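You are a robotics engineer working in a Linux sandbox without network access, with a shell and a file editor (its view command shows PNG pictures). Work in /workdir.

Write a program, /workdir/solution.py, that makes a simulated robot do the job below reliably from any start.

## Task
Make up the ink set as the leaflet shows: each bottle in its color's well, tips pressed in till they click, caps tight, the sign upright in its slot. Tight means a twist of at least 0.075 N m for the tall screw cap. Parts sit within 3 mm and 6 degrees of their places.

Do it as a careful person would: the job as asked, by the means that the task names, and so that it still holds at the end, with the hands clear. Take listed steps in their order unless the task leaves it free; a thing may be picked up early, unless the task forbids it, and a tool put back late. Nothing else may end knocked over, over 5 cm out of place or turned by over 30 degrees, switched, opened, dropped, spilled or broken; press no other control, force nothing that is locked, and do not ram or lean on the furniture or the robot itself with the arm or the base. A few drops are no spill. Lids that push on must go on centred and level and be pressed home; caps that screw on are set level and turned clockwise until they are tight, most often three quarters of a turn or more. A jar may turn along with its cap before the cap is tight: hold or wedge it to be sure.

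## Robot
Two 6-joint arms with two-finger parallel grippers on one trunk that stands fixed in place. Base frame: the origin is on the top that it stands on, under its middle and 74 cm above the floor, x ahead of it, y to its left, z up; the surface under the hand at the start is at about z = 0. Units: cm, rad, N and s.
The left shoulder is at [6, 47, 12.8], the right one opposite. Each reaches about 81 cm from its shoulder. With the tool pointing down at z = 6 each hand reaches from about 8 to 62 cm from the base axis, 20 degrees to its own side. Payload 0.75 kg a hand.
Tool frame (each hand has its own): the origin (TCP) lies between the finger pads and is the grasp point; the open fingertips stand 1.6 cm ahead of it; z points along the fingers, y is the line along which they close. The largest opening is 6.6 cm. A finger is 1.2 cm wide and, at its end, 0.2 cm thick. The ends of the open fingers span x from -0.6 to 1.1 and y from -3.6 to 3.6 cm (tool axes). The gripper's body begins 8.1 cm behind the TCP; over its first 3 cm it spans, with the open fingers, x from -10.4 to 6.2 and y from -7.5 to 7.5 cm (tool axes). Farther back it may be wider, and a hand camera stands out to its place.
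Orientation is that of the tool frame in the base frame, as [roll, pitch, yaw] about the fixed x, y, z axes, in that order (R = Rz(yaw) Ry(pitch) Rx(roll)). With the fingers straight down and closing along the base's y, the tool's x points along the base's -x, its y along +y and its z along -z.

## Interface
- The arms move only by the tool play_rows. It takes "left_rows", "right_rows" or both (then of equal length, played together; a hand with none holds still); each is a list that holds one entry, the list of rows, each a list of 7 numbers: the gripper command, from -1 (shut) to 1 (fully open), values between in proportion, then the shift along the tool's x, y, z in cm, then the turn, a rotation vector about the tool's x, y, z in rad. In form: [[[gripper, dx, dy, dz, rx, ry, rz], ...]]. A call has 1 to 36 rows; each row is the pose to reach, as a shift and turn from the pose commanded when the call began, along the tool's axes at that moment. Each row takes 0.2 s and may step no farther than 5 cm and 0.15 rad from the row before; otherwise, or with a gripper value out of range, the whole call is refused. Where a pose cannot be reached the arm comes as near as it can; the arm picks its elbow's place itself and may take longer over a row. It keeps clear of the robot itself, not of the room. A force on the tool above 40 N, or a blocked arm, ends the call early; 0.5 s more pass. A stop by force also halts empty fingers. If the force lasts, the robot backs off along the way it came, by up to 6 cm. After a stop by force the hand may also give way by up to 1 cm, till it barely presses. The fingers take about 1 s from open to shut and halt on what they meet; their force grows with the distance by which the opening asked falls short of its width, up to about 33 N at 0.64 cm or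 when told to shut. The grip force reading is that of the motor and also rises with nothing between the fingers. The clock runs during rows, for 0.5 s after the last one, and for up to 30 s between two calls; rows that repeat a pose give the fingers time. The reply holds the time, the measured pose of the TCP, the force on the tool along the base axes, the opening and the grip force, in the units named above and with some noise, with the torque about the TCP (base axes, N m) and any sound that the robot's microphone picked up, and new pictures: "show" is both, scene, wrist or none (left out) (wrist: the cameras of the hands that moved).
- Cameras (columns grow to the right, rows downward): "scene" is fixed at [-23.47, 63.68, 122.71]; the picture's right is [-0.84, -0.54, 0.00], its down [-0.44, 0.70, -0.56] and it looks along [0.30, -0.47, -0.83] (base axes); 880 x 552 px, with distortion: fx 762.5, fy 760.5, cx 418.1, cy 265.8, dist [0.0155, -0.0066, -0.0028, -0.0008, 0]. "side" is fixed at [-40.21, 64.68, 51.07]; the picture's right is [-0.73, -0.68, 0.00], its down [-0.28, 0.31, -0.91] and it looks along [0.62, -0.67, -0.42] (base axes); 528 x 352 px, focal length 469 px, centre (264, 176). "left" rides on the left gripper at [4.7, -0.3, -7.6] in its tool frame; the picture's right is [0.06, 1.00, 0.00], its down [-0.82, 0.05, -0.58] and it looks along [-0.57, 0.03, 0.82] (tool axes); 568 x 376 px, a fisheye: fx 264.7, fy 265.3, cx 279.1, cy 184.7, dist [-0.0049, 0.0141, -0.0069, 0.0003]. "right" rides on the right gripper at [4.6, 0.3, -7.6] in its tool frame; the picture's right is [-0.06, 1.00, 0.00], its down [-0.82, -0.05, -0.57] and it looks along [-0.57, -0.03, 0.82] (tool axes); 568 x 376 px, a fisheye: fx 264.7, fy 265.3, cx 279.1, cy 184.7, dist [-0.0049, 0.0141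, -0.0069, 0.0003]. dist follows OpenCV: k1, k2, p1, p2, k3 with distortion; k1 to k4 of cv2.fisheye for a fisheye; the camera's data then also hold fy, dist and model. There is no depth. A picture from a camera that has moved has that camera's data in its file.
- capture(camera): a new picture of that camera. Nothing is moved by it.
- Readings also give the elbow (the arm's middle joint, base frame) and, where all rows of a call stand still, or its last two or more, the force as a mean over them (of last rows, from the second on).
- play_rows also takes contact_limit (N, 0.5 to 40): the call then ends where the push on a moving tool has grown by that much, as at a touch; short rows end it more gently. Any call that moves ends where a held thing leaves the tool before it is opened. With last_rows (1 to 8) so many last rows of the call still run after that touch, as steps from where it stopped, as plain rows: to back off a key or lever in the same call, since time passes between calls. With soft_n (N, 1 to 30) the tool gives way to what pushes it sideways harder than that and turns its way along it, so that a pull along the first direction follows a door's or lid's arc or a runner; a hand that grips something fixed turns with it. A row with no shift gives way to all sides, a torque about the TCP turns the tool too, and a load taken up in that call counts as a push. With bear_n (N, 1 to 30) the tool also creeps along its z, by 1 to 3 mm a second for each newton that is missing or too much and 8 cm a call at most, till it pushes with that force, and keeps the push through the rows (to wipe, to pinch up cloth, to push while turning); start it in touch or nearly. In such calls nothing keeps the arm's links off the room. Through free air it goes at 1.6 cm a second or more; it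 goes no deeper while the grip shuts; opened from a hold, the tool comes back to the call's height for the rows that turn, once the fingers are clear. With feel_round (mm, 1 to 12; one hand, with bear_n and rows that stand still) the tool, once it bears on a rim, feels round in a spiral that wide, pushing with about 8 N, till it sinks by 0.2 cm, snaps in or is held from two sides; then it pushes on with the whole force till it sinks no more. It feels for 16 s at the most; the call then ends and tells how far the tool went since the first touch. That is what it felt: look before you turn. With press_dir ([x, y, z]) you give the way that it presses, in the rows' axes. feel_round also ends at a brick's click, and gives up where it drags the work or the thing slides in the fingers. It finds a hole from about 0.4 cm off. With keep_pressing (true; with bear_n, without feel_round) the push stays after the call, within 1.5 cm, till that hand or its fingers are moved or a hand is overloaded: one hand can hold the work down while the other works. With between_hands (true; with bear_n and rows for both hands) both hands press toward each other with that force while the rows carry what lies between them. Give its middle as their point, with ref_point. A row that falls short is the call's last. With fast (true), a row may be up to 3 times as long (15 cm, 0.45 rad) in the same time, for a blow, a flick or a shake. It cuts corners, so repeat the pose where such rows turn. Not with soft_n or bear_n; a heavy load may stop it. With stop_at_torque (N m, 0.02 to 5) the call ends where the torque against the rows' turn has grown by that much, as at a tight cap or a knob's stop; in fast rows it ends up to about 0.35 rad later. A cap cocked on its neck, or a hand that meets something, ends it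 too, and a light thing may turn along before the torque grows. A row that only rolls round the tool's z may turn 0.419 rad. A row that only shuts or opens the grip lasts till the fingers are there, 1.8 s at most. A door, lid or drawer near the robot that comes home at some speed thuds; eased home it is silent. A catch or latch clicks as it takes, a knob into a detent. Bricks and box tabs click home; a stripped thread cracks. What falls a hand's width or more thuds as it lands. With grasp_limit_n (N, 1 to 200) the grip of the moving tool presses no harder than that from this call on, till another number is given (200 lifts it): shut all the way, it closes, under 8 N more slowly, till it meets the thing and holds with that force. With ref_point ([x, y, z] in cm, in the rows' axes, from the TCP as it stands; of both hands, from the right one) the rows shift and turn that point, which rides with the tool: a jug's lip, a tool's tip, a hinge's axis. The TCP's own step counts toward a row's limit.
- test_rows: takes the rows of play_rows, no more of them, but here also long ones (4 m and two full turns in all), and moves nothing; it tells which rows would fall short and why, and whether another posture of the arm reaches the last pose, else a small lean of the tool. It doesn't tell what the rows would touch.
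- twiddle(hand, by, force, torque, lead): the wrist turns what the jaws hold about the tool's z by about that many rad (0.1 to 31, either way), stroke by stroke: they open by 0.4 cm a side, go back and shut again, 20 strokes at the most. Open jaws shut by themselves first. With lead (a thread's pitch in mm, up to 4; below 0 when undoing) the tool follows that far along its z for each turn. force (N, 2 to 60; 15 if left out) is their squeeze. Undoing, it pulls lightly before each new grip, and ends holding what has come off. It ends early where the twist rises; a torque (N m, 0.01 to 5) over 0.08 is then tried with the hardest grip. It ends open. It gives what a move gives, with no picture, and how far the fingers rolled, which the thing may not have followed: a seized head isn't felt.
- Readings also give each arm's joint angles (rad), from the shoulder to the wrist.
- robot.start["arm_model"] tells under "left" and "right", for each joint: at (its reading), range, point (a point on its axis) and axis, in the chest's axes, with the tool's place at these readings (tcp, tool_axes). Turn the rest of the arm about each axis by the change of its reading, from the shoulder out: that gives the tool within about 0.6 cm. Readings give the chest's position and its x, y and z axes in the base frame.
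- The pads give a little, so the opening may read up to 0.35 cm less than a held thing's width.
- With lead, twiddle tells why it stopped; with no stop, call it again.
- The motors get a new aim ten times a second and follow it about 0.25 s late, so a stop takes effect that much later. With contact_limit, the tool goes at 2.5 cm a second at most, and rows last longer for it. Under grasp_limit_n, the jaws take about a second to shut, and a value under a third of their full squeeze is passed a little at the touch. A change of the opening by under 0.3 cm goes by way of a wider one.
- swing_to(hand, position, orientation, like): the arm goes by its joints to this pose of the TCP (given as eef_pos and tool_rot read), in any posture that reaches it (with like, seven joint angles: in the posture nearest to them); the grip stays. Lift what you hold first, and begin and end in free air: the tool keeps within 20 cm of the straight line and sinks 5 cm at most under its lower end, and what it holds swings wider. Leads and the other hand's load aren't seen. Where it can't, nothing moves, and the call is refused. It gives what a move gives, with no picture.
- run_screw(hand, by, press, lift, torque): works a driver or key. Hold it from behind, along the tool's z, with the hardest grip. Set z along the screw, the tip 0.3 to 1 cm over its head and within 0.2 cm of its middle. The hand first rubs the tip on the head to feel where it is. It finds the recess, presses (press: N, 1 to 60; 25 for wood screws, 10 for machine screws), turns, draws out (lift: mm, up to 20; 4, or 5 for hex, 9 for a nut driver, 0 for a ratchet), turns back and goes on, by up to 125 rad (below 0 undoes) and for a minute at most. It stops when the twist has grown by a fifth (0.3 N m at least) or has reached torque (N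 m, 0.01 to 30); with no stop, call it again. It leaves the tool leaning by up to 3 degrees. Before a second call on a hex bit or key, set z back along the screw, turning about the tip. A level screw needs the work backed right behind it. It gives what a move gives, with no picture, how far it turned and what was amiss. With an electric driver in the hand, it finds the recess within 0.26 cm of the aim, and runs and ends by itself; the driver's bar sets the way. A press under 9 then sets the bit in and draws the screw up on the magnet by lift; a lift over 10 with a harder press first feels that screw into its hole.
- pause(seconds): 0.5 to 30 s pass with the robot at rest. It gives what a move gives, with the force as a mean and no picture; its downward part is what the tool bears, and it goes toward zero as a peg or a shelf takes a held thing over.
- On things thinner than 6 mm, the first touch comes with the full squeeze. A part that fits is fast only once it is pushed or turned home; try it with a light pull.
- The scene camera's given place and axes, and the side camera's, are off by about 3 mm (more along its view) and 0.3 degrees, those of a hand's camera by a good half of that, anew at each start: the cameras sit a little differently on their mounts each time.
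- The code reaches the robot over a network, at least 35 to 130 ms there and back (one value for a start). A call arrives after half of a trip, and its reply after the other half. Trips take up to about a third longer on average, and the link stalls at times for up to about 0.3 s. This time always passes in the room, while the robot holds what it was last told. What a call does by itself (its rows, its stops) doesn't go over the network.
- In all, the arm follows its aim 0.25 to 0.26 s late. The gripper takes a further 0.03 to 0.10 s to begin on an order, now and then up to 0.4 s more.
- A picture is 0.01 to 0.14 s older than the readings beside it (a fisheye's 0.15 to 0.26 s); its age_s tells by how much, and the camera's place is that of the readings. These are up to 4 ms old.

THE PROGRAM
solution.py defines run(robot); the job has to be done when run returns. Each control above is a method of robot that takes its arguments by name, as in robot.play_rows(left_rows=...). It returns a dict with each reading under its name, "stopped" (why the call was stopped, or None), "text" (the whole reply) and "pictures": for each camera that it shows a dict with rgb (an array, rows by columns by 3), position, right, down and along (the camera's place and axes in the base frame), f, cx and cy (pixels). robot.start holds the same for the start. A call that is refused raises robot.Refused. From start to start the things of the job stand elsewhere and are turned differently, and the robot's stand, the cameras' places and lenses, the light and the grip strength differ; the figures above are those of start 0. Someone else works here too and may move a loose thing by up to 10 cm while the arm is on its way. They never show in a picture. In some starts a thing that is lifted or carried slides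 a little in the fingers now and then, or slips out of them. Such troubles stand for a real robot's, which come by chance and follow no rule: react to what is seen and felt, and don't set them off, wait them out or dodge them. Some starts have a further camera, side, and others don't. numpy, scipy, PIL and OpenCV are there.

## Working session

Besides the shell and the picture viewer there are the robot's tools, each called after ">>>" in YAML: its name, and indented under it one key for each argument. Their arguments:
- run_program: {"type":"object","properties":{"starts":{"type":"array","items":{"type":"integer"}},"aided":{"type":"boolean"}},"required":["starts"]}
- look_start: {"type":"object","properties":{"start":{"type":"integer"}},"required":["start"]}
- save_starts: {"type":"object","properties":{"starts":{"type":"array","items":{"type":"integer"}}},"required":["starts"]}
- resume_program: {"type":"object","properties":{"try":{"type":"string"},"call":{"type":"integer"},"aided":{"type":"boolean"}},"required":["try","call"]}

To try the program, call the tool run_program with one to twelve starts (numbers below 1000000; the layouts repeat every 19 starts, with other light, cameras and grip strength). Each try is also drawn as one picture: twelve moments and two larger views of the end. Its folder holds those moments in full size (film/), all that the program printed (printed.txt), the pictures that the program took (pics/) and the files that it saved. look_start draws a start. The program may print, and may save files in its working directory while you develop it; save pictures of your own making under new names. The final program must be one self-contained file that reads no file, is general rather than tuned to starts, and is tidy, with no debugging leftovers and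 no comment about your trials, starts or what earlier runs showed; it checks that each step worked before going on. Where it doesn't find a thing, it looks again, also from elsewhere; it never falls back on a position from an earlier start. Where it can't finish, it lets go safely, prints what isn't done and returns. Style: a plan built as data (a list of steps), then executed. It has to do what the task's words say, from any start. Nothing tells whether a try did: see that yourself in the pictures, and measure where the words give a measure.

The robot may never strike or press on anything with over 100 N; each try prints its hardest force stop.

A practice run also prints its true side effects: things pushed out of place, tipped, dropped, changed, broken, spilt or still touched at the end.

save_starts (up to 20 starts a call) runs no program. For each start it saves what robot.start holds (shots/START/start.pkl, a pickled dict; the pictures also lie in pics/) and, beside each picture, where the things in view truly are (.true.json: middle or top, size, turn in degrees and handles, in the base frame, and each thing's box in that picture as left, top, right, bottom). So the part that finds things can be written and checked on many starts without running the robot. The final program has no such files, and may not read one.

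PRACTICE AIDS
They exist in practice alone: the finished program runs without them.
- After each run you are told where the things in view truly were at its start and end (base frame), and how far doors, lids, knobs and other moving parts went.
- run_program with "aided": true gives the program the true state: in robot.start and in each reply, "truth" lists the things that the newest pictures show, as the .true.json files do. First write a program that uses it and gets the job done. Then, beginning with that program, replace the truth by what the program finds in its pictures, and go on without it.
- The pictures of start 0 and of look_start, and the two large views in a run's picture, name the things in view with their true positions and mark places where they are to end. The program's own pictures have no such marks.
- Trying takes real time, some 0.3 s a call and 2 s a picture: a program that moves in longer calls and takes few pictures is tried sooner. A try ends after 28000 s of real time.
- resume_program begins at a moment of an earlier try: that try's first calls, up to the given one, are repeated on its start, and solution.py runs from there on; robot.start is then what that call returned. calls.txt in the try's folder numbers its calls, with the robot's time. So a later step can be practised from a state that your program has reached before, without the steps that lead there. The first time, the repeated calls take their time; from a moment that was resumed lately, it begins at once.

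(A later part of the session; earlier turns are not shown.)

```bash
cd /workdir/dev; cat src/p5_arm.py; cat src/p2_models.py
```

```text
# ---------------------------------------------------------------------------------------------
# An arm: kinematics, self-calibration, and moves that allow for the joints' friction
# ---------------------------------------------------------------------------------------------

WAIST, SHOULDER, ELBOW, FOREARM, WRIST, ROLL = range(6)
UPPER_ARM, FOREARM_LENGTH, HAND_LENGTH = (5.955, 0, 30.0), 30.0, 19.97
JOINT_LOW = np.array([-1.2, -1.3, 0.31, -2.0, 0.25, -2.9])
JOINT_HIGH = np.array([2.4, 1.25, 2.9, 2.0, 2.18, 2.9])
STIFFNESS = np.array([43, 265, 227, 10.4, 37, 10.4])  # N m per rad
HOME = np.array([0.1, -0.45, 1.9, 0, 1.6, 0])
JOINT = np.eye(6)
FINE_JOINTS = JOINT[[FOREARM, WRIST, SHOULDER]]
WIDEST = 6.6

# How far the true arm is likely to differ from its readings: the six joints' zeros, the place of its
# foot, the place and turn of its tool, and the sag of shoulder and elbow.
ERROR_SPREAD = np.r_[[0.02, 0.012, 0.012, 0.05, 0.05, 0.04], [0.8, 0.8, 0.4], [0.12] * 3, [0.003] * 3, [0.012] * 2]
POSE_NOISE = np.r_[[0.04] * 3, [0.002] * 3]

# The hand in the tool frame.  A finger is given by cuts across it: z, x from and to, and y from and to,
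# counted from its pad.  Behind the fingers come the rail, the two cameras and the body.
FINGER = np.array([[1.63, -0.2, 0.92, 0, 0.25], [0.9, -0.45, 1.1, 0.03, 0.5], [0, -0.75, 1.35, 0.12, 0.95],
                   [-1, -1.1, 1.6, 0.2, 1.45], [-2, -1.45, 1.9, 0.3, 1.9], [-3, -1.8, 2.2, 0.3, 2.4],
                   [-4, -2.15, 2.5, 0.3, 2.9], [-5, -2.5, 2.8, 0.3, 3.6], [-6.2, -2.6, 2.8, 0.3, 3.6]])
HAND_BLOCKS = [((-2, -7.5, -10), (2.6, 7.5, -7)), ((3.5, -1.4, -9.5), (6.2, 1.4, -7)),
               ((-11.3, -2.5, -13), (-4, 2.5, -8.1)), ((-4, -2.8, -22), (2.2, 2.8, -10))]


def skin(low, high, step=1.4):
    grid = np.array(list(itertools.product(*(np.linspace(a, b, int((b - a) / step) + 2) for a, b in zip(low, high)))))
    return grid[((grid == low) | (grid == high)).any(1)]


HAND_POINTS = np.vstack([skin(*corners) for corners in HAND_BLOCKS])
HAND_CORE = skin((-0.7, -4, -17), (0.7, 4, -4.4), 4)
FINGER_POINTS = np.unique(np.vstack([skin((x0, y0, z), (x1, y1, z), 1.0) for z, x0, x1, y0, y1 in FINGER]), axis=0)


def both_fingers(points, opening):
    return [(points + Y * opening / 2) * (1, side, 1) for side in (-1, 1)]


class Trouble(Exception):
    """A step has not worked out."""

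    attempts_used = 1


class Missing(Trouble):
    """A search of the whole table has not turned a part up."""

    attempts_used = 4


class NoWay(Trouble):
    """A hand cannot get to a place without meeting something."""


class Arm:
    def __init__(self, robot, side):
        self.robot, self.side, self.base = robot, side, np.eye(4)
        self.part = self.gripped = self.held = None  # what is held; its pose in the tool frame as taken, and as last seen
        self.sign = 1 if side == "right" else -1
        self.shoulder = np.add(robot.start["arm_model"][side]["point"][1], robot.start["chest position"])
        self.errors, self.covariance = np.zeros(len(ERROR_SPREAD)), np.diag(ERROR_SPREAD ** 2)
        self.balance = np.ones(3)
        self.asked_opening, self.clicks = WIDEST, 0
        self.note(robot.start)
        self.aim = self.easy_aim()
        self.mount = inverse(self.nominal(self.q)) @ camera_pose(robot.start["pictures"][side])

    # Kinematics

    def links(self, q):
        """Frames of the elbow, the wrist and the tool in the robot's base frame."""
        elbow = shift(*self.shoulder) @ turn(Z * self.sign * q[WAIST]) @ turn(Y * q[SHOULDER]) @ shift(*UPPER_ARM)
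        wrist = elbow @ turn(Y * q[ELBOW]) @ shift(z=FOREARM_LENGTH)
        tool = wrist @ turn(Z * self.sign * q[FOREARM]) @ turn(Y * q[WRIST]) @ turn(Z * self.sign * q[ROLL])
        return elbow, wrist, tool @ shift(z=HAND_LENGTH)

    def nominal(self, q):
        return self.links(q)[2]

    def tool_at(self, q, errors=None):
        """Where the tool truly is in the world at these joint readings."""
        e = self.errors if errors is None else errors
        angles = q + e[:6]
        forearm = np.sin(q[SHOULDER] + q[ELBOW])
        angles[SHOULDER] += e[15] * (np.sin(q[SHOULDER] + 0.2) + 0.6 * forearm - 1)
        angles[ELBOW] += e[16] * (forearm - 1)
        return self.base @ shift(*e[6:9]) @ self.nominal(angles) @ shift(*e[9:12]) @ turn(e[12:15])

    @property
    def tool(self):
        return self.tool_at(self.q)

    @property
    def place(self):
        return apply(self.base, self.shoulder + self.errors[6:9])

    def slopes(self, point):
        """How a point of the tool moves for each rad of each joint."""
        return pose_jacobian(lambda q: self.tool_at(q) @ shift(*point), self.q)[:3]

    def foot(self):
        return moved(shift(*self.place[:2]), [post(10.5, 0, 1.5), post(7.5, 0, 8), post(5, 0, 15)])

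    def limbs(self):
        elbow, wrist, _ = (apply(self.base, frame[:3, 3]) for frame in self.links(self.q))
        return [rod(self.place, elbow, 6), rod(elbow, wrist, 5)]

    def hand(self):
        return [block((-11.5, -7.5, -14), (6.5, 7.5, -6), self.tool), block((-4, -6, -23), (3, 6, 2), self.tool)]

    def nominal_joints(self, pose):
        x, y, z = pose[:3, 3] - HAND_LENGTH * pose[:3, 2] - self.shoulder
        upper, crook = np.linalg.norm(UPPER_ARM), np.arctan2(UPPER_ARM[0], UPPER_ARM[2])
        cosine = (x * x + y * y + z * z - upper ** 2 - FOREARM_LENGTH ** 2) / (2 * upper * FOREARM_LENGTH)
        bend, bearing = np.arccos(np.clip(cosine, -1, 1)), np.arctan2(y, x)
        slope = np.arctan2(np.hypot(x, y), z)
        slope -= np.arctan2(FOREARM_LENGTH * np.sin(bend), upper + FOREARM_LENGTH * np.cos(bend))
        m = (turn(Z * bearing) @ turn(Y * (slope + bend))).T @ pose
        return np.array([self.sign * bearing, slope - crook, bend + crook, self.sign * np.arctan2(m[1, 2], m[0, 2]),
                         np.arccos(np.clip(m[2, 2], -1, 1)), self.sign * np.arctan2(m[2, 1], -m[2, 0])])

    def joints_for(self, tool, margin=0.0):
        """The joint readings that truly bring the tool to this pose, or None if it is out of reach."""
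        q = self.nominal_joints(inverse(self.base @ shift(*self.errors[6:9])) @ tool
                                @ inverse(shift(*self.errors[9:12]) @ turn(self.errors[12:15]))) - self.errors[:6]
        forearm = np.sin(q[SHOULDER] + q[ELBOW])
        q[ELBOW] -= self.errors[16] * (forearm - 1)
        q[SHOULDER] -= self.errors[15] * (np.sin(q[SHOULDER] + 0.2) + 0.6 * forearm - 1)
        inside = (q > JOINT_LOW + margin).all() and (q < JOINT_HIGH - margin).all()
        return q if inside else None

    def reach(self, tool):
        q = self.joints_for(tool)
        if q is None:
            raise NoWay(f"the {self.side} hand does not reach there")
        return q

    def swung(self, q, height):
        """Joint readings with the tool that much higher by the shoulder alone."""
        return q - JOINT[SHOULDER] * height / np.linalg.norm(self.nominal(q)[:2, 3] - self.shoulder[:2])

    def lifted(self, q, height):
        """Joint readings with the tool that much higher: straight up, unless the arm is at full stretch."""
        straight = self.joints_for(raised(self.tool_at(q), height))
        return straight if straight is not None and min(straight[ELBOW], q[ELBOW]) > 0.5 else self.swung(q, height)

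    # Moves

    @staticmethod
    def slack(q):
        """By how much each joint rests beyond its aim after it has moved up, and down, in angle."""
        stretch = np.sin(q[SHOULDER] + 0.2) + np.sin(q[SHOULDER] + q[ELBOW])
        return np.array([[-2.7, 8 * stretch - 10, 1, -3, -4, -3], [2.7, 22 * stretch + 6, 15, 3, 4, 3]]) / 1000

    def note(self, reply):
        """Take in a reply.  The tool's pose is read more finely than the joints, so it refines them."""
        self.reply = reply
        self.clicks += "snap" in str(reply.get("heard"))
        self.opening = reply[f"{self.side}_opening"]
        coarse = np.delete(reply[f"{self.side}_joint angles"], 2)
        pose = shift(*reply[f"{self.side}_eef_pos"])
        pose[:3, :3] = Rotation.from_euler("xyz", reply[f"{self.side}_tool_rot"]).as_matrix()
        weights = np.repeat([1 / 0.008, 1 / 0.0004], 3)
        rows = pose_jacobian(self.nominal, coarse) * weights[:, None]
        miss = twist_between(self.nominal(coarse), pose) * weights
        self.q = coarse + np.linalg.solve(rows.T @ rows + np.eye(6) / 0.001 ** 2, rows.T @ miss)

    def play(self, aims, rest=0, show=None, **options):
        """Send the motors through these aims.  Tells whether the robot went all the way."""
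        steps, last = [], self.aim
        for aim in aims:
            twist = twist_between(self.nominal(last), self.nominal(aim))
            count = max(np.linalg.norm(twist[:3]) / 4.6, np.linalg.norm(twist[3:]) / 0.142)
            if not np.any((aim - last)[:ROLL]):
                count = abs(aim - last)[ROLL] / 0.4
            steps += list(np.linspace(last, aim, int(count) + 2)[1:])
            last = aim
        steps += [last] * rest
        while steps:
            batch, steps = steps[:36], steps[36:]
            origin = inverse(self.nominal(self.aim))
            moves = [origin @ self.nominal(aim) for aim in batch]
            rows = [np.r_[2 * self.asked_opening / WIDEST - 1, move[:3, 3], rotvec(move)].tolist() for move in moves]
            if show and not steps:
                options["show"] = show
            reply = self.robot.play_rows(**{f"{self.side}_rows": [rows]}, **options)
            self.aim = batch[-1]
            self.note(reply)
            if reply["stopped"] or any("out of reach" in key for key in reply):
                self.aim = self.q
                return False
        return True

    def easy_aim(self):
        """The aim at which the joints stay where they are and push on nothing."""
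        return self.q - self.slack(self.q).mean(0)

    def relax(self):
        self.play([self.easy_aim()])

    def aims_for(self, path):
        aims, last, aim = [], self.q, self.aim
        for q in path:
            rising, falling = self.slack(q)
            aim = np.where(q > last + 1e-6, q - rising, np.where(q < last - 1e-6, q - falling, aim))
            aims.append(aim)
            last = q
        return aims

    def follow(self, path, rest=1):
        """Move through these joint readings in free air, and learn from where the joints come to rest."""
        aims = self.aims_for(path)
        driven = aims[-1] != self.aim
        if not self.play(aims, rest):
            raise NoWay(f"the {self.side} arm was stopped on its way")
        miss = self.q - path[-1]
        TRACE("  follow", self.side, len(path), miss * 1000, twist_between(self.tool_at(path[-1]), self.tool)[:3] * 10)
        self.aim = self.aim + driven * (miss - 0.6 * np.clip(miss, -0.006, 0.006))

    def rise(self, height):
        self.follow(self.line_to(self.lifted(self.q, height), step=1.5))

    def settle(self, goal, point, within, leeway=0.1):
        """Come down to a pose from a little above it, so that this point of the tool is in its place.

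        The shoulder lowers it and the hand's joints, which move most finely, line it up.  Friction keeps
        the other joints where they are.
        """
        for attempt in range(12):
            miss = twist_between(self.tool @ shift(*point), goal @ shift(*point))
            slopes = self.slopes(point) @ FINE_JOINTS.T
            height, sideways = -miss[2], np.linalg.norm(miss[:3] - slopes[:, 2] * miss[2] / slopes[2, 2])
            astray = sideways > within * (1 + attempt / 12)
            TRACE("  settle", miss * np.repeat([10, 57], 3), round(sideways * 10, 1))
            if attempt < 3 and (sideways > 0.45 or np.linalg.norm(miss[3:]) > 0.04 or height < -2 * leeway):
                self.follow(self.line_to(self.swung(self.reach(goal), max(height, 0.4)), step=0.7))
            elif astray or height > leeway:
                change = np.linalg.solve(slopes, miss[:3])[:2]
                change *= astray * (np.abs(change) * np.linalg.norm(slopes[:, :2], axis=0) > within / 2)
                drop = min(0.8 * height, max(0.3, 0.45 * height)) * (height > leeway)
                self.follow([self.swung(self.q + change @ FINE_JOINTS[:2], -drop)])
            else:
                break

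    def push(self, point, depth, force):
        """Take a point of the tool straight down until it has sunk that deep, bears with that force, or clicks."""
        start, top, clicks, slopes = self.q, self.tool[2, 3], self.clicks, self.slopes(point)
        way = np.linalg.solve(slopes @ FINE_JOINTS.T, -Z) @ FINE_JOINTS  # rad for each cm
        give = -slopes[2] / 100 / STIFFNESS  # rad of aim for each newton
        origin = np.where(JOINT[SHOULDER], self.aims_for([start + way / 100])[0], self.easy_aim())
        bearing = sunk = 0.0
        for down in itertools.count(0.3, 0.4):
            steering = way * sunk + 0.6 * (start + way * sunk - self.q) + (bearing + 1) * give
            went = self.play([origin + np.where(JOINT[SHOULDER], way * down, steering)])
            bearing, sunk = max((start + way * down - self.q)[SHOULDER] / give[SHOULDER], 0), top - self.tool[2, 3]
            TRACE("  push", round(sunk, 2), "N", round(bearing, 1), (self.q - start) * 1000, (apply(self.tool, point) - apply(self.tool_at(start), point))[:2] * 10, self.reply[self.side + "_wrist_force"], self.opening)
            if not went or sunk > depth or bearing > force or self.clicks > clicks:
                break

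    def nudge(self, point, way):
        """Press a point of the tool sideways, as softly as the hand's joints do when they fall that far short."""
        self.play(self.aims_for([self.q + np.linalg.solve(self.slopes(point) @ FINE_JOINTS.T, way)[:2] @ FINE_JOINTS[:2]]), rest=2)

    def line_to(self, goal, start=None, step=3.0):
        """Joint readings along the joints' straight way to a goal."""
        start = self.q if start is None else start
        poses = [self.nominal(q) for q in np.linspace(start, goal, 5)]
        twists = np.array([twist_between(*pair) for pair in zip(poses, poses[1:])])
        length = max(np.linalg.norm(twists[:, :3], axis=1).max() / step, np.linalg.norm(twists[:, 3:], axis=1).max() / 0.135)
        return list(np.linspace(start, goal, int(4 * length) + 2)[1:])

    def set_jaws(self, opening, **options):
        self.asked_opening = float(np.clip(opening, 0, WIDEST))
        return self.play([self.aim], **options)

    # The hand's camera

    def calibrate_mount(self, picture):
        """Find how the camera sits on its mount from where the empty fingers show."""
        view = View(picture, self.mount, self.balance)
        fit = fit_bodies([view], [Body(finger_edges(self.opening), np.eye(4), np.eye(6)[:, :3] * 0.17)], np.zeros(3))
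        if fit.share > 0.5:
            self.mount = inverse(fit.poses[0]) @ self.mount

    def view(self, picture, solids, board, others, slip):
        """Place a picture by the station in it, which refines the arm's calibration.  Gives it and the tray's pose."""
        slopes = pose_jacobian(lambda errors: self.tool_at(self.q, errors) @ self.mount, self.errors)
        doubt = slopes @ self.covariance @ slopes.T + np.diag(POSE_NOISE ** 2)
        expected = self.tool @ self.mount
        view = View(picture, expected, self.balance, solids)
        for outline in both_fingers(np.vstack([FINGER_OUTLINE, FINGER_ROOT]), self.opening):
            view.cover(apply(self.tool, outline))
        if np.trace(doubt[3:, 3:]) > 0.03 ** 2:
            angles = np.radians(np.arange(-9, 9.1, 1.0))
            guesses = np.array([nudged(self.tool, np.r_[0, 0, 0, spin]) @ inverse(self.tool)
                                for spin in itertools.product(angles, angles, angles[::2])])
            view.pose = inverse(best_well_match(view, guesses)[0]) @ expected
            self.balance = self.balance * view.whiten()
        fit, tray = place_view(view, board, view.eye, np.linalg.cholesky(doubt), others, slip)
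        gain = self.covariance @ slopes.T @ np.linalg.inv(doubt)
        self.errors = self.errors + gain @ twist_between(expected, view.pose)
        self.covariance = self.covariance - gain @ (doubt - fit.covariance) @ gain.T
        TRACE("  view", self.side, fit.found, round(fit.share, 2), twist_between(self.tool, view.pose @ inverse(self.mount)) * np.repeat([1, 57], 3), twist_between(expected, view.pose) * np.repeat([1, 57], 3))
        return view, tray


# ---------------------------------------------------------------------------------------------
# The station and the parts
# ---------------------------------------------------------------------------------------------

Colour = namedtuple("Colour", "hue width well")
COLOURS = {
    "red": Colour(356, 14, (-3.4, 7.0)),
    "orange": Colour(22, 10, (-3.4, 0.0)),
    "yellow": Colour(52, 11, (-3.4, -7.0)),
    "green": Colour(130, 35, (3.4, 7.0)),
    "blue": Colour(222, 18, (3.4, 0.0)),
    "purple": Colour(268, 24, (3.4, -7.0)),
}
BOARD_Z, TRAY_Z, WELL_Z = 1.2, 3.22, 4.78
BOARD = np.array([[-16.33, -31.43], [17.5, 31.43]])
TRAY = np.array([[-7.3, -10.66], [8.65, 10.66]])
WELL_OUTSIDE, WELL_INSIDE = 1.85, 1.5
SLOT_X, SLOT_Z, HOLDER_X = 7.55, 4.3, 14.6
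LEAFLET = shift(19.2) @ turn(Y * np.radians(30))

FLOORS = [block((-200, -200, -9), (200, 200, 0)), block((*BOARD[0], -9), (*BOARD[1], BOARD_Z))]
STATION = [block((*TRAY[0], 0), (*TRAY[1], TRAY_Z))]
STATION += [block((-WELL_OUTSIDE,) * 3, (WELL_OUTSIDE, WELL_OUTSIDE, WELL_Z), shift(*colour.well))
            for colour in COLOURS.values()]
FIXTURES = [block((-0.6, -4.5, 0), (0.6, 4.5, SLOT_Z), shift(SLOT_X)),
            block((-0.9, -4.8, 0), (0.9, 4.8, 2.4), shift(HOLDER_X)),
            block((0, -21, 0), (0.6, 21, 30), LEAFLET),
            block((19.2, -21, 0), (35, 21, 0.2))]
FIXTURES += [post(1.0, 0, 2.0, shift(x, y)) for x in (-5.0, -11.0) for y in (-16.1, -22.1, -28.1)]
FULL_WELLS = [post(1.7, 0, 13, shift(*colour.well)) for colour in COLOURS.values()]
WALLS = [block((36, -200, 0), (200, 200, 200)), block((-200, -200, 0), (200, -68, 200))]

# The robot's own mast, in its base frame.
MAST = [post(5.2, 0, 4.5), post(4.2, 4.5, 10), rod((-1, 0, 9), (-11, 0, 40), 3), post(11, 36, 70, shift(-8))]

# A kind of part: its height and half its width, the height at which it is gripped and by which point of
# the pads, how far it sinks into its place, the turns about its axis that leave it the same, the outline
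# (radius, z) of what is round about it, and the solids that stand for it as an obstacle.
Kind = namedtuple("Kind", "name height radius grip pad depth spins profile solids")
QUARTER_TURNS, ANY_TURN = np.arange(4) * np.pi / 2, np.arange(16) * np.pi / 8
BOTTLE = Kind("bottle", 6.2, 1.4, 3.1, (0.3, 0, 0.9), WELL_Z - TRAY_Z, QUARTER_TURNS,
              [(0, 4.9), (0.86, 4.9), (0.86, 6.2), (0, 6.2)],
              [block((-1.6, -1.6, 0), (1.6, 1.6, 1.7)), block((-1.4, -1.4, 1.7), (1.4, 1.4, 4.5)), post(0.9, 4.5, 6.2)])
TIP = Kind("tip", 3.2, 0.75, 1.22, (0.35, 0, 1.35), 0.7, ANY_TURN,
           [(0, 0), (0.55, 0), (0.55, 0.7), (0.75, 0.7), (0.75, 1.6), (0.3, 2.0), (0.18, 3.2), (0, 3.2)],
           [post(0.75, 0, 2.0), post(0.4, 2.0, 3.2)])
CAP = Kind("cap", 4.2, 1.25, 2.3, (0.3, 0, 0.9), 0.7, ANY_TURN,
           [(0, 0), (1.2, 0), (1.24, 2.0), (1.19, 4.1), (1.1, 4.2), (0, 4.2)], [post(1.25, 0, 4.2)])
SIGN = Kind("sign", 12.5, 0.15, 10.7, (0.3, 0, 0.9), SLOT_Z - TRAY_Z, [0.0], [],
            [block((-4, -0.15, 0), (4, 0.15, 12.5))])

# Heights over a bottle's foot of a tip that is home, and of a cap that is loose and tight.
TIP_HOME, CAP_LOOSE, CAP_TIGHT = 5.5, 5.5, 5.0
SIGN_IN_HOLDER = shift(HOLDER_X, 0, BOARD_Z) @ turn(Z * np.pi / 2)
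SIGN_IN_SLOT = shift(SLOT_X, 0, TRAY_Z) @ turn(Z * np.pi / 2)


def floor_height(points):
    """Height of the table, the board or the tray under these points."""
    flat = np.asarray(points)[..., :2]
    on_board, on_tray = (((flat > low) & (flat < high)).all(-1) for low, high in (BOARD, TRAY))
    return np.where(on_tray, TRAY_Z, on_board * BOARD_Z)


def standing(x, y, yaw=0.0):
    return shift(x, y, floor_height((x, y))) @ turn(Z * yaw)


def lying(kind, x, y, yaw):
    return standing(x, y, yaw) @ shift(-kind.height / 2, 0, kind.radius) @ turn(Y * np.pi / 2)
```

```bash
cd /workdir/dev; cat src/p3_vision.py; cat lib.py
```

```text
# ---------------------------------------------------------------------------------------------
# Pictures: cameras, colours, and fitting a model's edges to them
# ---------------------------------------------------------------------------------------------

class View:
    """One picture with the pose of its camera."""

    def __init__(self, picture, pose, balance, solids=()):
        self.pose, self.solids = pose, list(solids)
        self.focal = np.array([picture["f"], picture.get("fy", picture["f"])], float)
        self.centre = np.array([picture["cx"], picture["cy"]], float)
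        self.fisheye = picture.get("model") == "fisheye"
        self.dist = np.array(picture.get("dist", np.zeros(5)), float)
        self.image = cv2.GaussianBlur((picture["rgb"] * balance).astype(np.float32), (0, 0), 0.8)
        self.free = np.ones(self.image.shape[:2], np.float32)
        if self.fisheye:
            rows, columns = np.indices(self.free.shape)
            self.free[np.hypot(columns - self.centre[0], rows - self.centre[1]) > 1.06 * self.focal[0]] = 0

    @property
    def eye(self):
        return self.pose[:3, 3]

    def grain(self):
        """Direction of the edge at each pixel as a doubled angle, with a length that fades for faint edges."""
        dx, dy = (cv2.Sobel(self.image, -1, *order, scale=1 / 8) for order in ((1, 0), (0, 1)))
        xx, yy, xy = (dx * dx).sum(-1), (dy * dy).sum(-1), (dx * dy).sum(-1)
        noise = 4 + 6 * np.percentile((xx + yy)[self.free > 0], 30)
        return np.dstack([xx - yy, 2 * xy]) / (xx + yy + np.float32(noise))[..., None]

    def project(self, points):
        x, y, z = np.moveaxis((np.asarray(points, float) - self.eye) @ self.pose[:3, :3], -1, 0)
        k = self.dist
        if self.fisheye:
            radius = np.hypot(x, y) + 1e-9
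            angle = np.arctan2(radius, z)
            gain = angle * np.polyval([*k[3::-1], 1], angle ** 2) / radius
            flat = x * gain, y * gain
        else:
            x, y = np.clip([x / np.maximum(z, 1), y / np.maximum(z, 1)], -1.5, 1.5)
            r2 = x * x + y * y
            gain = np.polyval([k[4], k[1], k[0], 1], r2)
            flat = (x * gain + 2 * k[2] * x * y + k[3] * (r2 + 2 * x * x),
                    y * gain + 2 * k[3] * x * y + k[2] * (r2 + 2 * y * y))
        return np.stack(flat, -1) * self.focal + self.centre

    def scale(self, points):
        """Pixels per cm at these points."""
        return self.focal[0] / np.linalg.norm(points - self.eye, axis=-1)

    def blockers(self, others):
        solids = self.solids + list(others)
        return Obstacles(solids) if solids else None

    def sees(self, points, blockers):
        seen = sample(self.free, self.project(points)) > 0.9
        if blockers:
            seen[seen] = ~blockers.hide(self.eye, points[seen])
        return seen

    def whiten(self):
        """Take out the camera's colour cast by the white of the tray.  Gives the gains used."""
        lanes = [(x, y) for x in (-6.3, 0) for y in np.arange(-10, 10.1, 0.5)]
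        lanes += [(x, y) for y in (-9.8, -3.5, 3.5, 9.8) for x in np.arange(-6.5, 6.1, 0.5)]
        colours = sample(self.image, self.project(np.c_[lanes, np.full(len(lanes), TRAY_Z)]))
        colours = colours[is_pale(colours) & (colours.min(1) > 70) & (colours.max(1) < 245)]
        white = np.median(colours, axis=0) if len(colours) > 15 else np.ones(3)
        self.image *= white.mean() / white
        return white.mean() / white

    def cover(self, outline):
        """Rule out the part of the picture within a closed line of points."""
        dense = np.vstack([np.linspace(a, b, 12) for a, b in zip(outline, np.roll(outline, -1, 0))])
        polygon = [np.round(self.project(dense)).astype(np.int32)]
        cv2.fillPoly(self.free, polygon, 0)
        cv2.polylines(self.free, polygon, True, 0, 3)


def camera_pose(picture):
    u, _, v = np.linalg.svd(np.array([picture["right"], picture["down"], picture["along"]], float).T)
    pose = shift(*picture["position"])
    pose[:3, :3] = u @ v
    return pose


def sample(image, pixels):
    """Values of an image at fractional pixels of any array shape; zero outside it."""
    count, width = pixels.size // 2, 512
    grid = np.zeros((count // width + 1, width, 2), np.float32)
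    grid.reshape(-1, 2)[:count] = pixels.reshape(-1, 2)
    values = cv2.remap(image, grid, None, cv2.INTER_LINEAR)
    return values.reshape((-1,) + image.shape[2:])[:count].reshape(pixels.shape[:-1] + image.shape[2:])


def to_hsv(rgb):
    row = np.ascontiguousarray(rgb, np.float32).reshape(1, -1, 3)
    hsv = cv2.cvtColor(row, cv2.COLOR_RGB2HSV) if row.size else row
    return np.moveaxis(hsv.reshape(rgb.shape), -1, 0)


def has_hue(rgb, hue, width, saturation):
    h, s, v = to_hsv(rgb)
    return (np.abs(wrapped(h - hue, 360)) < width) & (s > saturation) & (v > 20)


def hue_direction(hue):
    rgb = cv2.cvtColor(np.float32([[[hue, 1, 1]]]), cv2.COLOR_HSV2RGB).ravel()
    return unit(rgb - rgb.mean())


def is_pale(rgb):
    return (rgb.min(-1) > 0.68 * rgb.max(-1)) & (rgb.max(-1) > 50)


def is_grey(rgb):
    return rgb.min(-1) > 0.56 * rgb.max(-1)


def is_wood(rgb):
    return has_hue(rgb, 35, 13, 0.22) & (rgb[..., 0] > 50)


def is_table(rgb):
    return (rgb[..., 2] > np.maximum(0.88 * rgb[..., 0], 50)) & (rgb[..., 2] < 1.6 * rgb[..., 0])


def is_dark(rgb):
    return rgb.max(-1) < 100


def is_black_or_gleaming(rgb):
    return is_dark(rgb) | is_pale(rgb)


def is_anything(rgb):
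    return rgb.max(-1) > 0


# Points on a model's edges with their outward directions, the colour direction in which the inside
# exceeds the outside, and tests for the colours on the two sides.
Edges = namedtuple("Edges", "points normals contrast inside outside")
# A model that gives the edges seen from a point, both in its own frame; its pose; and in the columns of
# spread, the independent twists by which that pose is likely to be off.
Body = namedtuple("Body", "model pose spread")
Fit = namedtuple("Fit", "poses covariance found share")
LIGHTER, BLUER = unit([1, 1, 1]), unit([-0.8, 0, 1])
ANY_CHANGE = unit([v for v in itertools.product((-1, 0, 1), repeat=3) if any(v)])


def edge_normals(points, along, outward, eye):
    normals = unit(np.cross(along, points - eye))
    return normals * np.sign((normals * outward).sum(-1))[:, None]


def find_edges(view, edges, pixels, directions, reach):
    """For each point, whether a fitting edge lies within reach pixels of it, and how far out."""
    span = np.ceil(reach.max()) + 3
    steps = np.arange(-span, span + 0.1, 0.5)
    line = pixels[:, None] + directions[:, None] * steps[:, None]
    colours, free = sample(view.image, line), sample(view.free, line) > 0.9
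    drop = ((colours[:, :-2] - colours[:, 2:]) @ np.atleast_2d(edges.contrast).T).max(-1)
    before, peak, after = drop[:, 4:-6], drop[:, 5:-5], drop[:, 6:-4]
    offsets = steps[6:-6]
    good = (peak > 2.5) & (peak >= before) & (peak >= after) & (np.abs(offsets) <= reach[:, None])
    good &= edges.inside(colours[:, 2:-10]) & edges.outside(colours[:, 12:]) & free[:, 4:-8] & free[:, 10:-2]
    best = np.arange(len(pixels)), (good * peak * np.exp(-(offsets / reach[:, None]) ** 2)).argmax(1)
    bend = before[best] - 2 * peak[best] + after[best]
    return good[best], offsets[best[1]] + 0.25 * (before[best] - after[best]) / np.minimum(bend, -1e-6)


def fit_bodies(views, bodies, pivot, others=()):
    """Move bodies about a pivot, each by the same amounts of its twists, until their edges lie on the pictures'."""
    amounts = np.zeros(bodies[0].spread.shape[1])
    poses, prior = [body.pose for body in bodies], np.eye(len(amounts))
    sights = [(view, view.blockers(others)) for view in views]
    for narrowing in (1, 0.6, 0.35, 0.15, 0.05):
        rows, offsets, reaches, visible = [np.zeros((0, len(amounts)))], [[]], [[]], 0
        for (view, blockers), (body, pose) in itertools.product(sights, zip(bodies, poses)):
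            middle = pivot + body.spread[:3] @ amounts
            for edges in body.model(apply(inverse(pose), view.eye)):
                points, normals = apply(pose, edges.points), edges.normals @ pose[:3, :3].T
                pixels = view.project(points)
                seen = view.sees(points, blockers)
                if not seen.any():
                    continue
                points, normals, pixels = points[seen], normals[seen], pixels[seen]
                slope = (view.project(points + 0.01 * normals) - pixels) / 0.01
                row = np.c_[normals, np.cross(points - middle, normals)] @ body.spread
                row *= np.linalg.norm(slope, axis=1)[:, None]
                reach = 1.8 + narrowing * np.minimum(2.5 * np.linalg.norm(row, axis=1), 14)
                good, offset = find_edges(view, edges, pixels, unit(slope), reach)
                rows.append(row[good])
                offsets.append(offset[good])
                reaches.append(reach[good])
                visible += len(points)
        rows, reaches = np.vstack(rows), np.concatenate(reaches)
        goals = np.concatenate(offsets) + rows @ amounts
        for softness in (0.6, 0.4, 0.3, 0.3, 0.3):
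            weighted = rows.T / (1 + ((goals - rows @ amounts) / (softness * reaches)) ** 2) ** 2
            information = prior + weighted @ rows
            amounts = np.linalg.solve(information, weighted @ goals)
        poses = [nudged(shift(*pivot), body.spread @ amounts) @ shift(*-pivot) @ body.pose for body in bodies]
    found, spread = int((np.abs(goals - rows @ amounts) < 1.2).sum()), bodies[0].spread
    return Fit(poses, spread @ np.linalg.solve(information, spread.T), found, found / max(visible, 1))


def rectangle_edges(eye, corners, bottom, top, step, facing=1, sheen=0.0):
    """Outline of an upright block, or with facing = -1 of an upright shaft, as points and normals.

    A wall seen at a slant of less than sheen mirrors the floor, so that the outline is its top edge.
    """
    points, normals = [], []
    for axis, end in itertools.product((0, 1), (0, 1)):
        low, high = corners[:, 1 - axis]
        along, outward = np.eye(3)[1 - axis], np.eye(3)[axis] * (2 * end - 1) * facing
        line = np.outer(np.linspace(low + 0.35, high - 0.35, int((high - low) / step)), along)
        line[:, axis], line[:, 2] = corners[end, axis], top
        slant = unit(eye - line) @ outward
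        wall = slant * (top - bottom) / np.linalg.norm(eye - line, axis=1)
        line[slant > sheen, 2] = bottom
        line = line[(slant < sheen) | (wall < 0.002) | (wall > 0.018)]  # a sliver of wall blurs its two edges into one
        points.append(line)
        normals.append(edge_normals(line, along, outward, eye))
    return np.vstack(points), np.vstack(normals)


def board_edges(eye):
    return [Edges(*rectangle_edges(eye, BOARD, 0, BOARD_Z, 1.0), unit([1, 0, -1]), is_wood, is_table)]


def tray_edges(eye):
    edges = [Edges(*rectangle_edges(eye, TRAY, BOARD_Z, TRAY_Z, 0.7), BLUER, is_pale, is_wood)]
    for colour in COLOURS.values():
        def painted(rgb, colour=colour):
            return has_hue(rgb, colour.hue, colour.width, 0.4)
        outlines = [rectangle_edges(eye, np.add(colour.well, [[-half], [half]]), TRAY_Z, WELL_Z, 0.35, facing, 0.14)
                    for half, facing in ((WELL_OUTSIDE, 1), (WELL_INSIDE, -1))]
        edges.append(Edges(*map(np.vstack, zip(*outlines)), hue_direction(colour.hue), painted, is_pale))
    return edges


def place_view(view, board, pivot, spread, others=(), slip=0.0):
    """Correct a view's pose by the edges of the board and of the tray, which may have slid on it by about slip.

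    Gives the fit and the tray's pose.
    """
    slides = slip * np.transpose([[*X, 0, 0, 0], [*Y, 0, 0, 0], 0.08 * np.r_[np.cross(Z, pivot), Z]])
    bodies = [Body(board_edges, board, np.c_[spread, 0 * slides]), Body(tray_edges, np.eye(4), np.c_[spread, slides])]
    fit = fit_bodies([view], bodies, pivot, others)
    correction = board @ inverse(fit.poses[0])
    view.pose = correction @ view.pose
    return fit, levelled(correction @ fit.poses[1])


def best_well_match(view, poses):
    """Of many guesses at the tray's pose, the one that puts the rims on their colours, and how well."""
    rim = np.array([(x, y, 0) for x, y in itertools.product((-1.7, 0, 1.7), repeat=2) if x or y])
    scores = np.zeros(len(poses))
    for colour in COLOURS.values():
        paint = has_hue(view.image, colour.hue, colour.width, 0.58 if colour.hue < 60 else 0.42)
        paint = cv2.GaussianBlur(paint.astype(np.float32), (0, 0), 2.5)
        points = np.einsum("nij,pj->npi", poses[:, :3, :3], rim + (*colour.well, WELL_Z)) + poses[:, None, :3, 3]
        scores += np.sqrt(sample(paint, view.project(points)).mean(1)) / len(COLOURS)
    return poses[scores.argmax()], scores.max()


# The outline of a finger as the hand's camera sees it, y counted from the finger's pad.
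FINGER_OUTLINE = np.array([[1.92, 2.86, -4.0], [0.9, 0, 1.63], [-0.137, 0, 1.638], [-2.478, 0.592, -5.5]])
FINGER_ROOT = np.array([[-3.2, 0.3, -5.6], [-4, 0.3, -7.5], [-4, 9, -9.5], [2.7, 9, -8.5], [2.75, 7, -4.2], [2.75, 3.1, -4.6]])


def finger_edges(opening):
    def model(eye):
        points, normals = [], []
        for side in (-1, 1):
            corners = (FINGER_OUTLINE + Y * opening / 2) * (1, side, 1)
            spans = np.linspace(0.35, 0.95, 12), np.linspace(0.25, 0.75, 6), np.linspace(0.05, 0.85, 14)
            for start, end, span in zip(corners, corners[1:], spans):
                line = start + np.outer(span, end - start)
                points.append(line)
                normals.append(edge_normals(line, end - start, line - corners.mean(0), eye))
        return [Edges(np.vstack(points), np.vstack(normals), -LIGHTER, is_dark, is_anything)]
    return model


def ring_edges(eye, radius, z, facing=1):
    points = circle(radius, z, int(10 + 22 * radius))
    outward = unit(points * (1, 1, 0)) * facing
    return points, edge_normals(points, np.cross(Z, outward), outward, eye)


def meets_profile(profile, eye, points):
    """Whether the lines of sight through these points meet a round body."""
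    rays = points[:, None] + unit(points - eye)[:, None] * np.arange(-4, 4, 0.15)[:, None]
    radii, heights = np.transpose(profile)
    return (np.hypot(rays[..., 0], rays[..., 1]) < np.interp(rays[..., 2], heights, radii, 0, 0)).any(1)


def profile_edges(profile, eye):
    """Outline of a round body as points and normals."""
    corners = np.array(profile, float)
    faces = unit(np.diff(corners, axis=0)[:, ::-1] * (1, -1))
    points, normals = [], []
    for start, end, (out, up), before in zip(corners[1:], corners[2:], faces[1:], faces):
        if before[0] * up - before[1] * out > 0:
            ring = circle(*start, int(10 + 22 * start[0]))
            radial = unit(ring * (1, 1, 0))
            below, above = radial * before[0] + Z * before[1], radial * out + Z * up
            rim = ((eye - ring) * below).sum(1) * ((eye - ring) * above).sum(1) < 0
            points.append(ring[rim])
            normals.append(edge_normals(ring, np.cross(Z, radial), below + above, eye)[rim])
        cosine = (start[0] - up * (eye[2] - start[1]) / (out + 1e-9)) / (np.hypot(*eye[:2]) + 1e-9)
        for angle in heading(eye) + np.arccos(cosine) * np.array([-1, 1]) if abs(cosine) < 1 else ():
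            axes = np.array([[np.cos(angle), np.sin(angle), 0], Z])
            count = round(np.linalg.norm(np.cross((end - start) @ axes, unit(eye))) / 0.22)
            points.append((start + np.outer((np.arange(count) + 0.5) / max(count, 1), end - start)) @ axes)
            normals.append(np.tile((out, up) @ axes, (count, 1)))
    points, normals = np.vstack(points), np.vstack(normals)
    clear = ~meets_profile(profile, eye, points + 0.08 * normals)
    return points[clear], normals[clear]


def box_edges(low, high, eye, step=0.25):
    """Outline of a block as points and normals."""
    bounds = np.array([low, high], float)
    front = np.array([eye < bounds[0], eye > bounds[1]])
    points, normals = [], []
    for axis, first, second in itertools.product(range(3), (0, 1), (0, 1)):
        a, b = (axis + 1) % 3, (axis + 2) % 3
        if front[first, a] != front[second, b]:
            along = np.eye(3)[axis]
            count = int(np.linalg.norm(np.cross(along, unit(eye - bounds.mean(0)))) * (high[axis] - low[axis]) / step)
            line = np.outer(np.linspace(low[axis], high[axis], count + 2)[1:-1], along)
            line[:, a], line[:, b] = bounds[first, a], bounds[second, b]
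            points.append(line)
            normals.append(edge_normals(line, along, line - bounds.mean(0), eye))
    return np.vstack(points), np.vstack(normals)


def tip_edges(eye):
    outlines = [profile_edges(TIP.profile, eye)]
    if unit(eye)[2] > 0.3:
        outlines.append(profile_edges([(0, 2.0), *TIP.profile[-3:]], eye))  # the nozzle before the collar
    return [Edges(*map(np.vstack, zip(*outlines)), ANY_CHANGE, is_grey, is_anything)]


def cap_edges(eye):
    """Seen nearly along its axis the cap's wall mirrors what is behind it, and only its top shows."""
    end_on = unit(eye - CAP.radius * unit(eye * (1, 1, 0)))[2] > 0.993
    profile = [(0, 4.0), (1.19, 4.0), *CAP.profile[-3:]] if end_on else CAP.profile
    return [Edges(*profile_edges(profile, eye), -LIGHTER, is_black_or_gleaming, is_anything)]


def bottle_edges(colour):
    def inked(rgb):
        return has_hue(rgb, colour.hue, colour.width + 4, 0.2)

    def model(eye):
        tint = hue_direction(colour.hue)
        points, normals = box_edges((-1.27, -1.27, 0.15), (1.27, 1.27, 3.9), eye)
        clear = ~meets_profile([(1.2, 4.4), (0.9, 4.9), (0.9, 6.2)], eye, points + 0.1 * normals)
        edges = [Edges(points[clear], normals[clear], [tint, unit(tint - LIGHTER)], inked, is_anything),
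                 Edges(*profile_edges(BOTTLE.profile, eye), ANY_CHANGE, is_grey, is_anything)]
        if unit(eye - Z * BOTTLE.height)[2] > 0.4:
            edges.append(Edges(*ring_edges(eye, 0.57, BOTTLE.height, -1), LIGHTER, is_grey, is_anything))
        for face in (turn(Z * spin) for spin in QUARTER_TURNS):
            own_eye = eye @ face[:3, :3]
            if unit(own_eye - (1.4, 0, 3.2))[0] > 0.25:
                points, normals = box_edges((1.34, -1.07, 2.67), (1.34, 1.07, 3.87), own_eye)
                edges.append(Edges(apply(face, points), apply(face, normals), [LIGHTER, -tint], is_grey, is_anything))
        return edges
    return model


def sign_edges(eye):
    points, normals = box_edges((-4, -0.15, 0), (4, 0.15, SIGN.height), eye)
    return [Edges(points, normals, -LIGHTER, is_dark, is_anything)]


import glob,pickle,sys,os,time
os.system('rm -f /workdir/view/[ab].jpg')
for f in sorted(glob.glob('/workdir/dev/src/p*.py')): exec(compile(open(f).read(),f,'exec'))
from mont import mont
from alltrue import things
np.set_printoptions(precision=3,suppress=True,linewidth=200)
def start(s): return pickle.load(open(f'/workdir/shots/{s}/start.pkl','rb'))
TRACE=print
def log(run):
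    f=open(glob.glob(f'/workdir/runs/{run}*/log.pkl')[0],'rb');out=[]
    while True:
        try: out.append(pickle.load(f))
        except Exception: return out
def rect(v,origin,u,w,ur,wr,res,grid=1,gain=1.):
    a,b=np.meshgrid(np.arange(*ur,res),np.arange(wr[1],wr[0],-res));P=np.array(origin)+a[...,None]*u+b[...,None]*w
    im=np.ascontiguousarray(np.clip(sample(v.image,v.project(P))*gain,0,255).astype(np.uint8)[...,::-1])
    for x in np.arange(np.ceil(ur[0]/grid)*grid,ur[1],grid):
        for y in np.arange(np.ceil(wr[0]/grid)*grid,wr[1],grid): cv2.circle(im,(int(round((x-ur[0])/res)),int(round((wr[1]-y)/res))),2 if x==0 or y==0 else 1,(0,255,0),-1)
    return im
def draw(v,items,zoom=4,size=110,gain=1.,centre=None):
    """crop round the first item, with model edges"""
    P=[]
    for model,pose in items:
        P+=[v.project(apply(pose,e.points)) for e in model(apply(inverse(pose),v.eye))]
    c=(np.vstack(P).max(0)+np.vstack(P).min(0))/2 if centre is None else v.project(centre)
    g=np.stack(np.meshgrid(*[np.arange(size*zoom)/zoom-size/2]*2),-1)+c
    im=np.ascontiguousarray(np.clip(sample(v.image,g)*gain+(sample(v.free,g)<.9)[...,None]*np.array([0,0,60]),0,255).astype(np.uint8)[...,::-1])
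    for k,Q in enumerate(P):
        for p in (Q-c+size/2)*zoom: cv2.circle(im,tuple(int(round(x)) for x in p),1,[(0,255,0),(0,0,255),(255,255,0),(255,0,255)][k%4],-1)
    return im
def scatter(x,y,c=None,title='',xr=None,yr=None,size=(420,300),line=False):
    W,H=size;im=np.full((H,W,3),255,np.uint8);x=np.asarray(x,float);y=np.asarray(y,float)
    xr=xr or (x.min(),x.max()+1e-9);yr=yr or (y.min(),y.max()+1e-9)
    P=lambda a,b:(int(35+(a-xr[0])/(xr[1]-xr[0])*(W-45)),int(H-20-(b-yr[0])/(yr[1]-yr[0])*(H-35)))
    def ticks(r):
        s=10**np.floor(np.log10((r[1]-r[0])/4));s*=[m for m in(1,2,5,10) if (r[1]-r[0])/(s*m)<9][0];return np.arange(np.ceil(r[0]/s)*s,r[1]+1e-9,s)
    for t in ticks(xr): cv2.line(im,P(t,yr[0]),P(t,yr[1]),(225,)*3);cv2.putText(im,f'{round(t,6):g}',(P(t,0)[0]-10,H-5),0,.35,(0,0,0))
    for t in ticks(yr): cv2.line(im,P(xr[0],t),P(xr[1],t),(225,)*3);cv2.putText(im,f'{round(t,6):g}',(2,P(0,t)[1]+4),0,.35,(0,0,0))
    C=[(255,0,0),(0,0,255),(0,160,0),(0,0,0),(200,0,200),(0,160,220),(160,160,0)]
    for i,(a,b) in enumerate(zip(x,y)): cv2.circle(im,P(np.clip(a,*xr),np.clip(b,*yr)),2,C[0 if c is None else int(c[i])%7],-1)
    cv2.putText(im,title,(40,12),0,.45,(0,0,0));return im

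def _all(f):
    f=open(f,'rb')
    while True:
        try: yield pickle.load(f)
        except Exception: return
@functools.lru_cache(3)
def pics(run):
    return {p.get('call',i):p for i,(n,kw,r) in enumerate(_all(f'/workdir/runs/{run}/log.pkl')) for p in (r.get('pictures') or {}).values()}
def make_part(name):
    c=name.split()[0]
    if c in COLOURS: return Part(name,BOTTLE,bottle_edges(COLOURS[c]),bottle_contrast(COLOURS[c]),.5)
    return {'tip':Part(name,TIP,tip_edges,tip_contrast,.5),'cap':Part(name,CAP,cap_edges,cap_contrast,.72),'sign':Part(name,SIGN,sign_edges,cap_contrast,.4)}[name]
class K: pass
def kept(run,tag=None,name='',calls=None):
    for t,n,nm,vs,before,after,extra,truth in _all(f'/workdir/runs/{run}/keep.pkl'):
        if (tag and t!=tag) or name not in nm or (calls and n not in calls): continue
        k=K();k.run,k.tag,k.n,k.part,k.before,k.after=run,t,n,make_part(nm),before,after;k.views=[]
        k.extra=[Solid(*x) for x in extra] if isinstance(extra,list) else extra
        for call,pose,bal,free,sol in vs:
            v=View(pics(run)[call],pose,bal,[Solid(*x) for x in sol]);v.free=np.unpackbits(free)[:v.free.size].reshape(v.free.shape).astype(np.float32);v.call=call;k.views.append(v)
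        m=middle_of(k.part.kind,after);k.truths=truth;k.truth=min(truth,key=lambda t:np.linalg.norm(t[0]-m),default=None)
        if k.truth and np.linalg.norm(k.truth[0]-m)>3: k.truth=None
        yield k
def label(im,t): cv2.putText(im,str(t),(4,14),0,.5,(0,255,255),1);return im
def raw(run,*calls): return [label(np.ascontiguousarray(pics(run)[c]['rgb'][...,::-1]),c) for c in calls]
ERROR=KEEP=lambda *a:''

def offset(run):
    s=int(run.split('start')[1])%19
    return np.array([29.4+[0,5,-5,5,5,5,5,-5,5,0,0,-5,5,-5,-5,5,0,-5,0][s],[0,-5,5,5,-5,5,5,0,0,0,5,5,5,5,5,0,5,5,0][s],0])
def quiet():
    global TRACE
    TRACE=lambda *a:None
def loud():
    global TRACE
    TRACE=print
def bench_of(run,upto=10**9):
    """a Bench with the views of a run, and the true parts"""
    quiet();L=_all(f'/workdir/runs/{run}/log.pkl')
    class Rb: start=next(L)[2]
    b=Job(Rb);b.views=[];off=offset(run);b.base=shift(*-off);T=[]
    for a in b.arms: a.base=b.base;a.calibrate_mount(Rb.start['pictures'][a.side])
    b.fixed=STATION+FIXTURES+WALLS+moved(b.base,MAST)+[x for a in b.arms for x in a.foot()];b.sign.pose=SIGN_IN_HOLDER
    for i,(n,kw,r) in enumerate(L):
        if i>=upto: break
        if 'refused' in r: continue
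        if 'left_opening' in r:
            for a in b.arms: a.note(r)
        for t in r.get('truth') or []:
            c=t['centre']-off;T=[x for x in T if not(x[0]==t['name'] and np.linalg.norm(x[1]-c)<1.5)]+[(t['name'],c,t['yaw'],t['tilt'])]
        for name,p in (r.get('pictures') or {}).items():
            if name in('left','right'):
                a=b.arms[name=='right'];o=b.other(a);v,_=a.view(p,a.limbs()+o.limbs()+o.hand(),b.board,b.solids()[len(STATION):],0)
            elif b.views:
                v=View(p,b.base@camera_pose(p),np.ones(3),[x for a in b.arms for x in a.limbs()+a.hand()]);v.whiten()
                place_view(v,b.board,np.zeros(3),np.diag([.8,.8,.5,.006,.006,.01]),b.solids()[len(STATION):])
            else: continue
            v.call=i+1;b.views.append(v)
    return b,[t for t in T if 'sign' not in t[0]]
def part_for(name): return make_part(name.replace('square ','').replace('dropper ','').replace('tall screw ',''))
def cached_bench(run):
    f=f'/workdir/dev/cache/{run}.pkl'
    if not os.path.exists(f):
        b,T=bench_of(run,35);os.makedirs('/workdir/dev/cache',exist_ok=True)
        pickle.dump(([{k:([tuple(x) for x in v] if k=='solids' else v.astype(np.float16) if k in('image','free') else v) for k,v in V.__dict__.items() if k!='grain'} for V in b.views],T,[(a.errors,a.covariance,a.mount) for a in b.arms]),open(f,'wb'))
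    V,T,A=pickle.load(open(f,'rb'));quiet()
    class Rb: start=next(_all(f'/workdir/runs/{run}/log.pkl'))[2]
    b=Job(Rb);b.views=[];b.base=shift(*-offset(run))
    for a,x in zip(b.arms,A): a.base=b.base;a.errors,a.covariance,a.mount=x
    b.fixed=STATION+FIXTURES+WALLS+moved(b.base,MAST)+[x for a in b.arms for x in a.foot()];b.sign.pose=SIGN_IN_HOLDER
    for d in V:
        v=View.__new__(View);v.__dict__.update(d);v.image=v.image.astype(np.float32);v.free=v.free.astype(np.float32);v.solids=[Solid(*x) for x in v.solids];b.views.append(v)
    return b,T
SURVEYS=sorted(x.split('/')[-1] for x in glob.glob('/workdir/runs/02[01]_*'))
every=_all
def job_at(run,call):
    quiet()
    class Rb: start=next(_all(f'/workdir/runs/{run}/log.pkl'))[2]
    job=Job(Rb);st=[x for x in _all(f'/workdir/runs/{run}/states.pkl') if x['n']<=call][-1]
    job.base=st['base'];job.fixed=[Solid(*x) for x in st['fixed']];job.on_bottle={k:job.parts[i] for k,i in st['on'].items()};job.__dict__.update(st.get('more',{}))
    for a,x in zip(job.arms,st['arms']): a.__dict__.update(x)
    for p,x in zip(job.parts,st['parts']): p.__dict__.update(x)
    job.n=st['n'];return job
```

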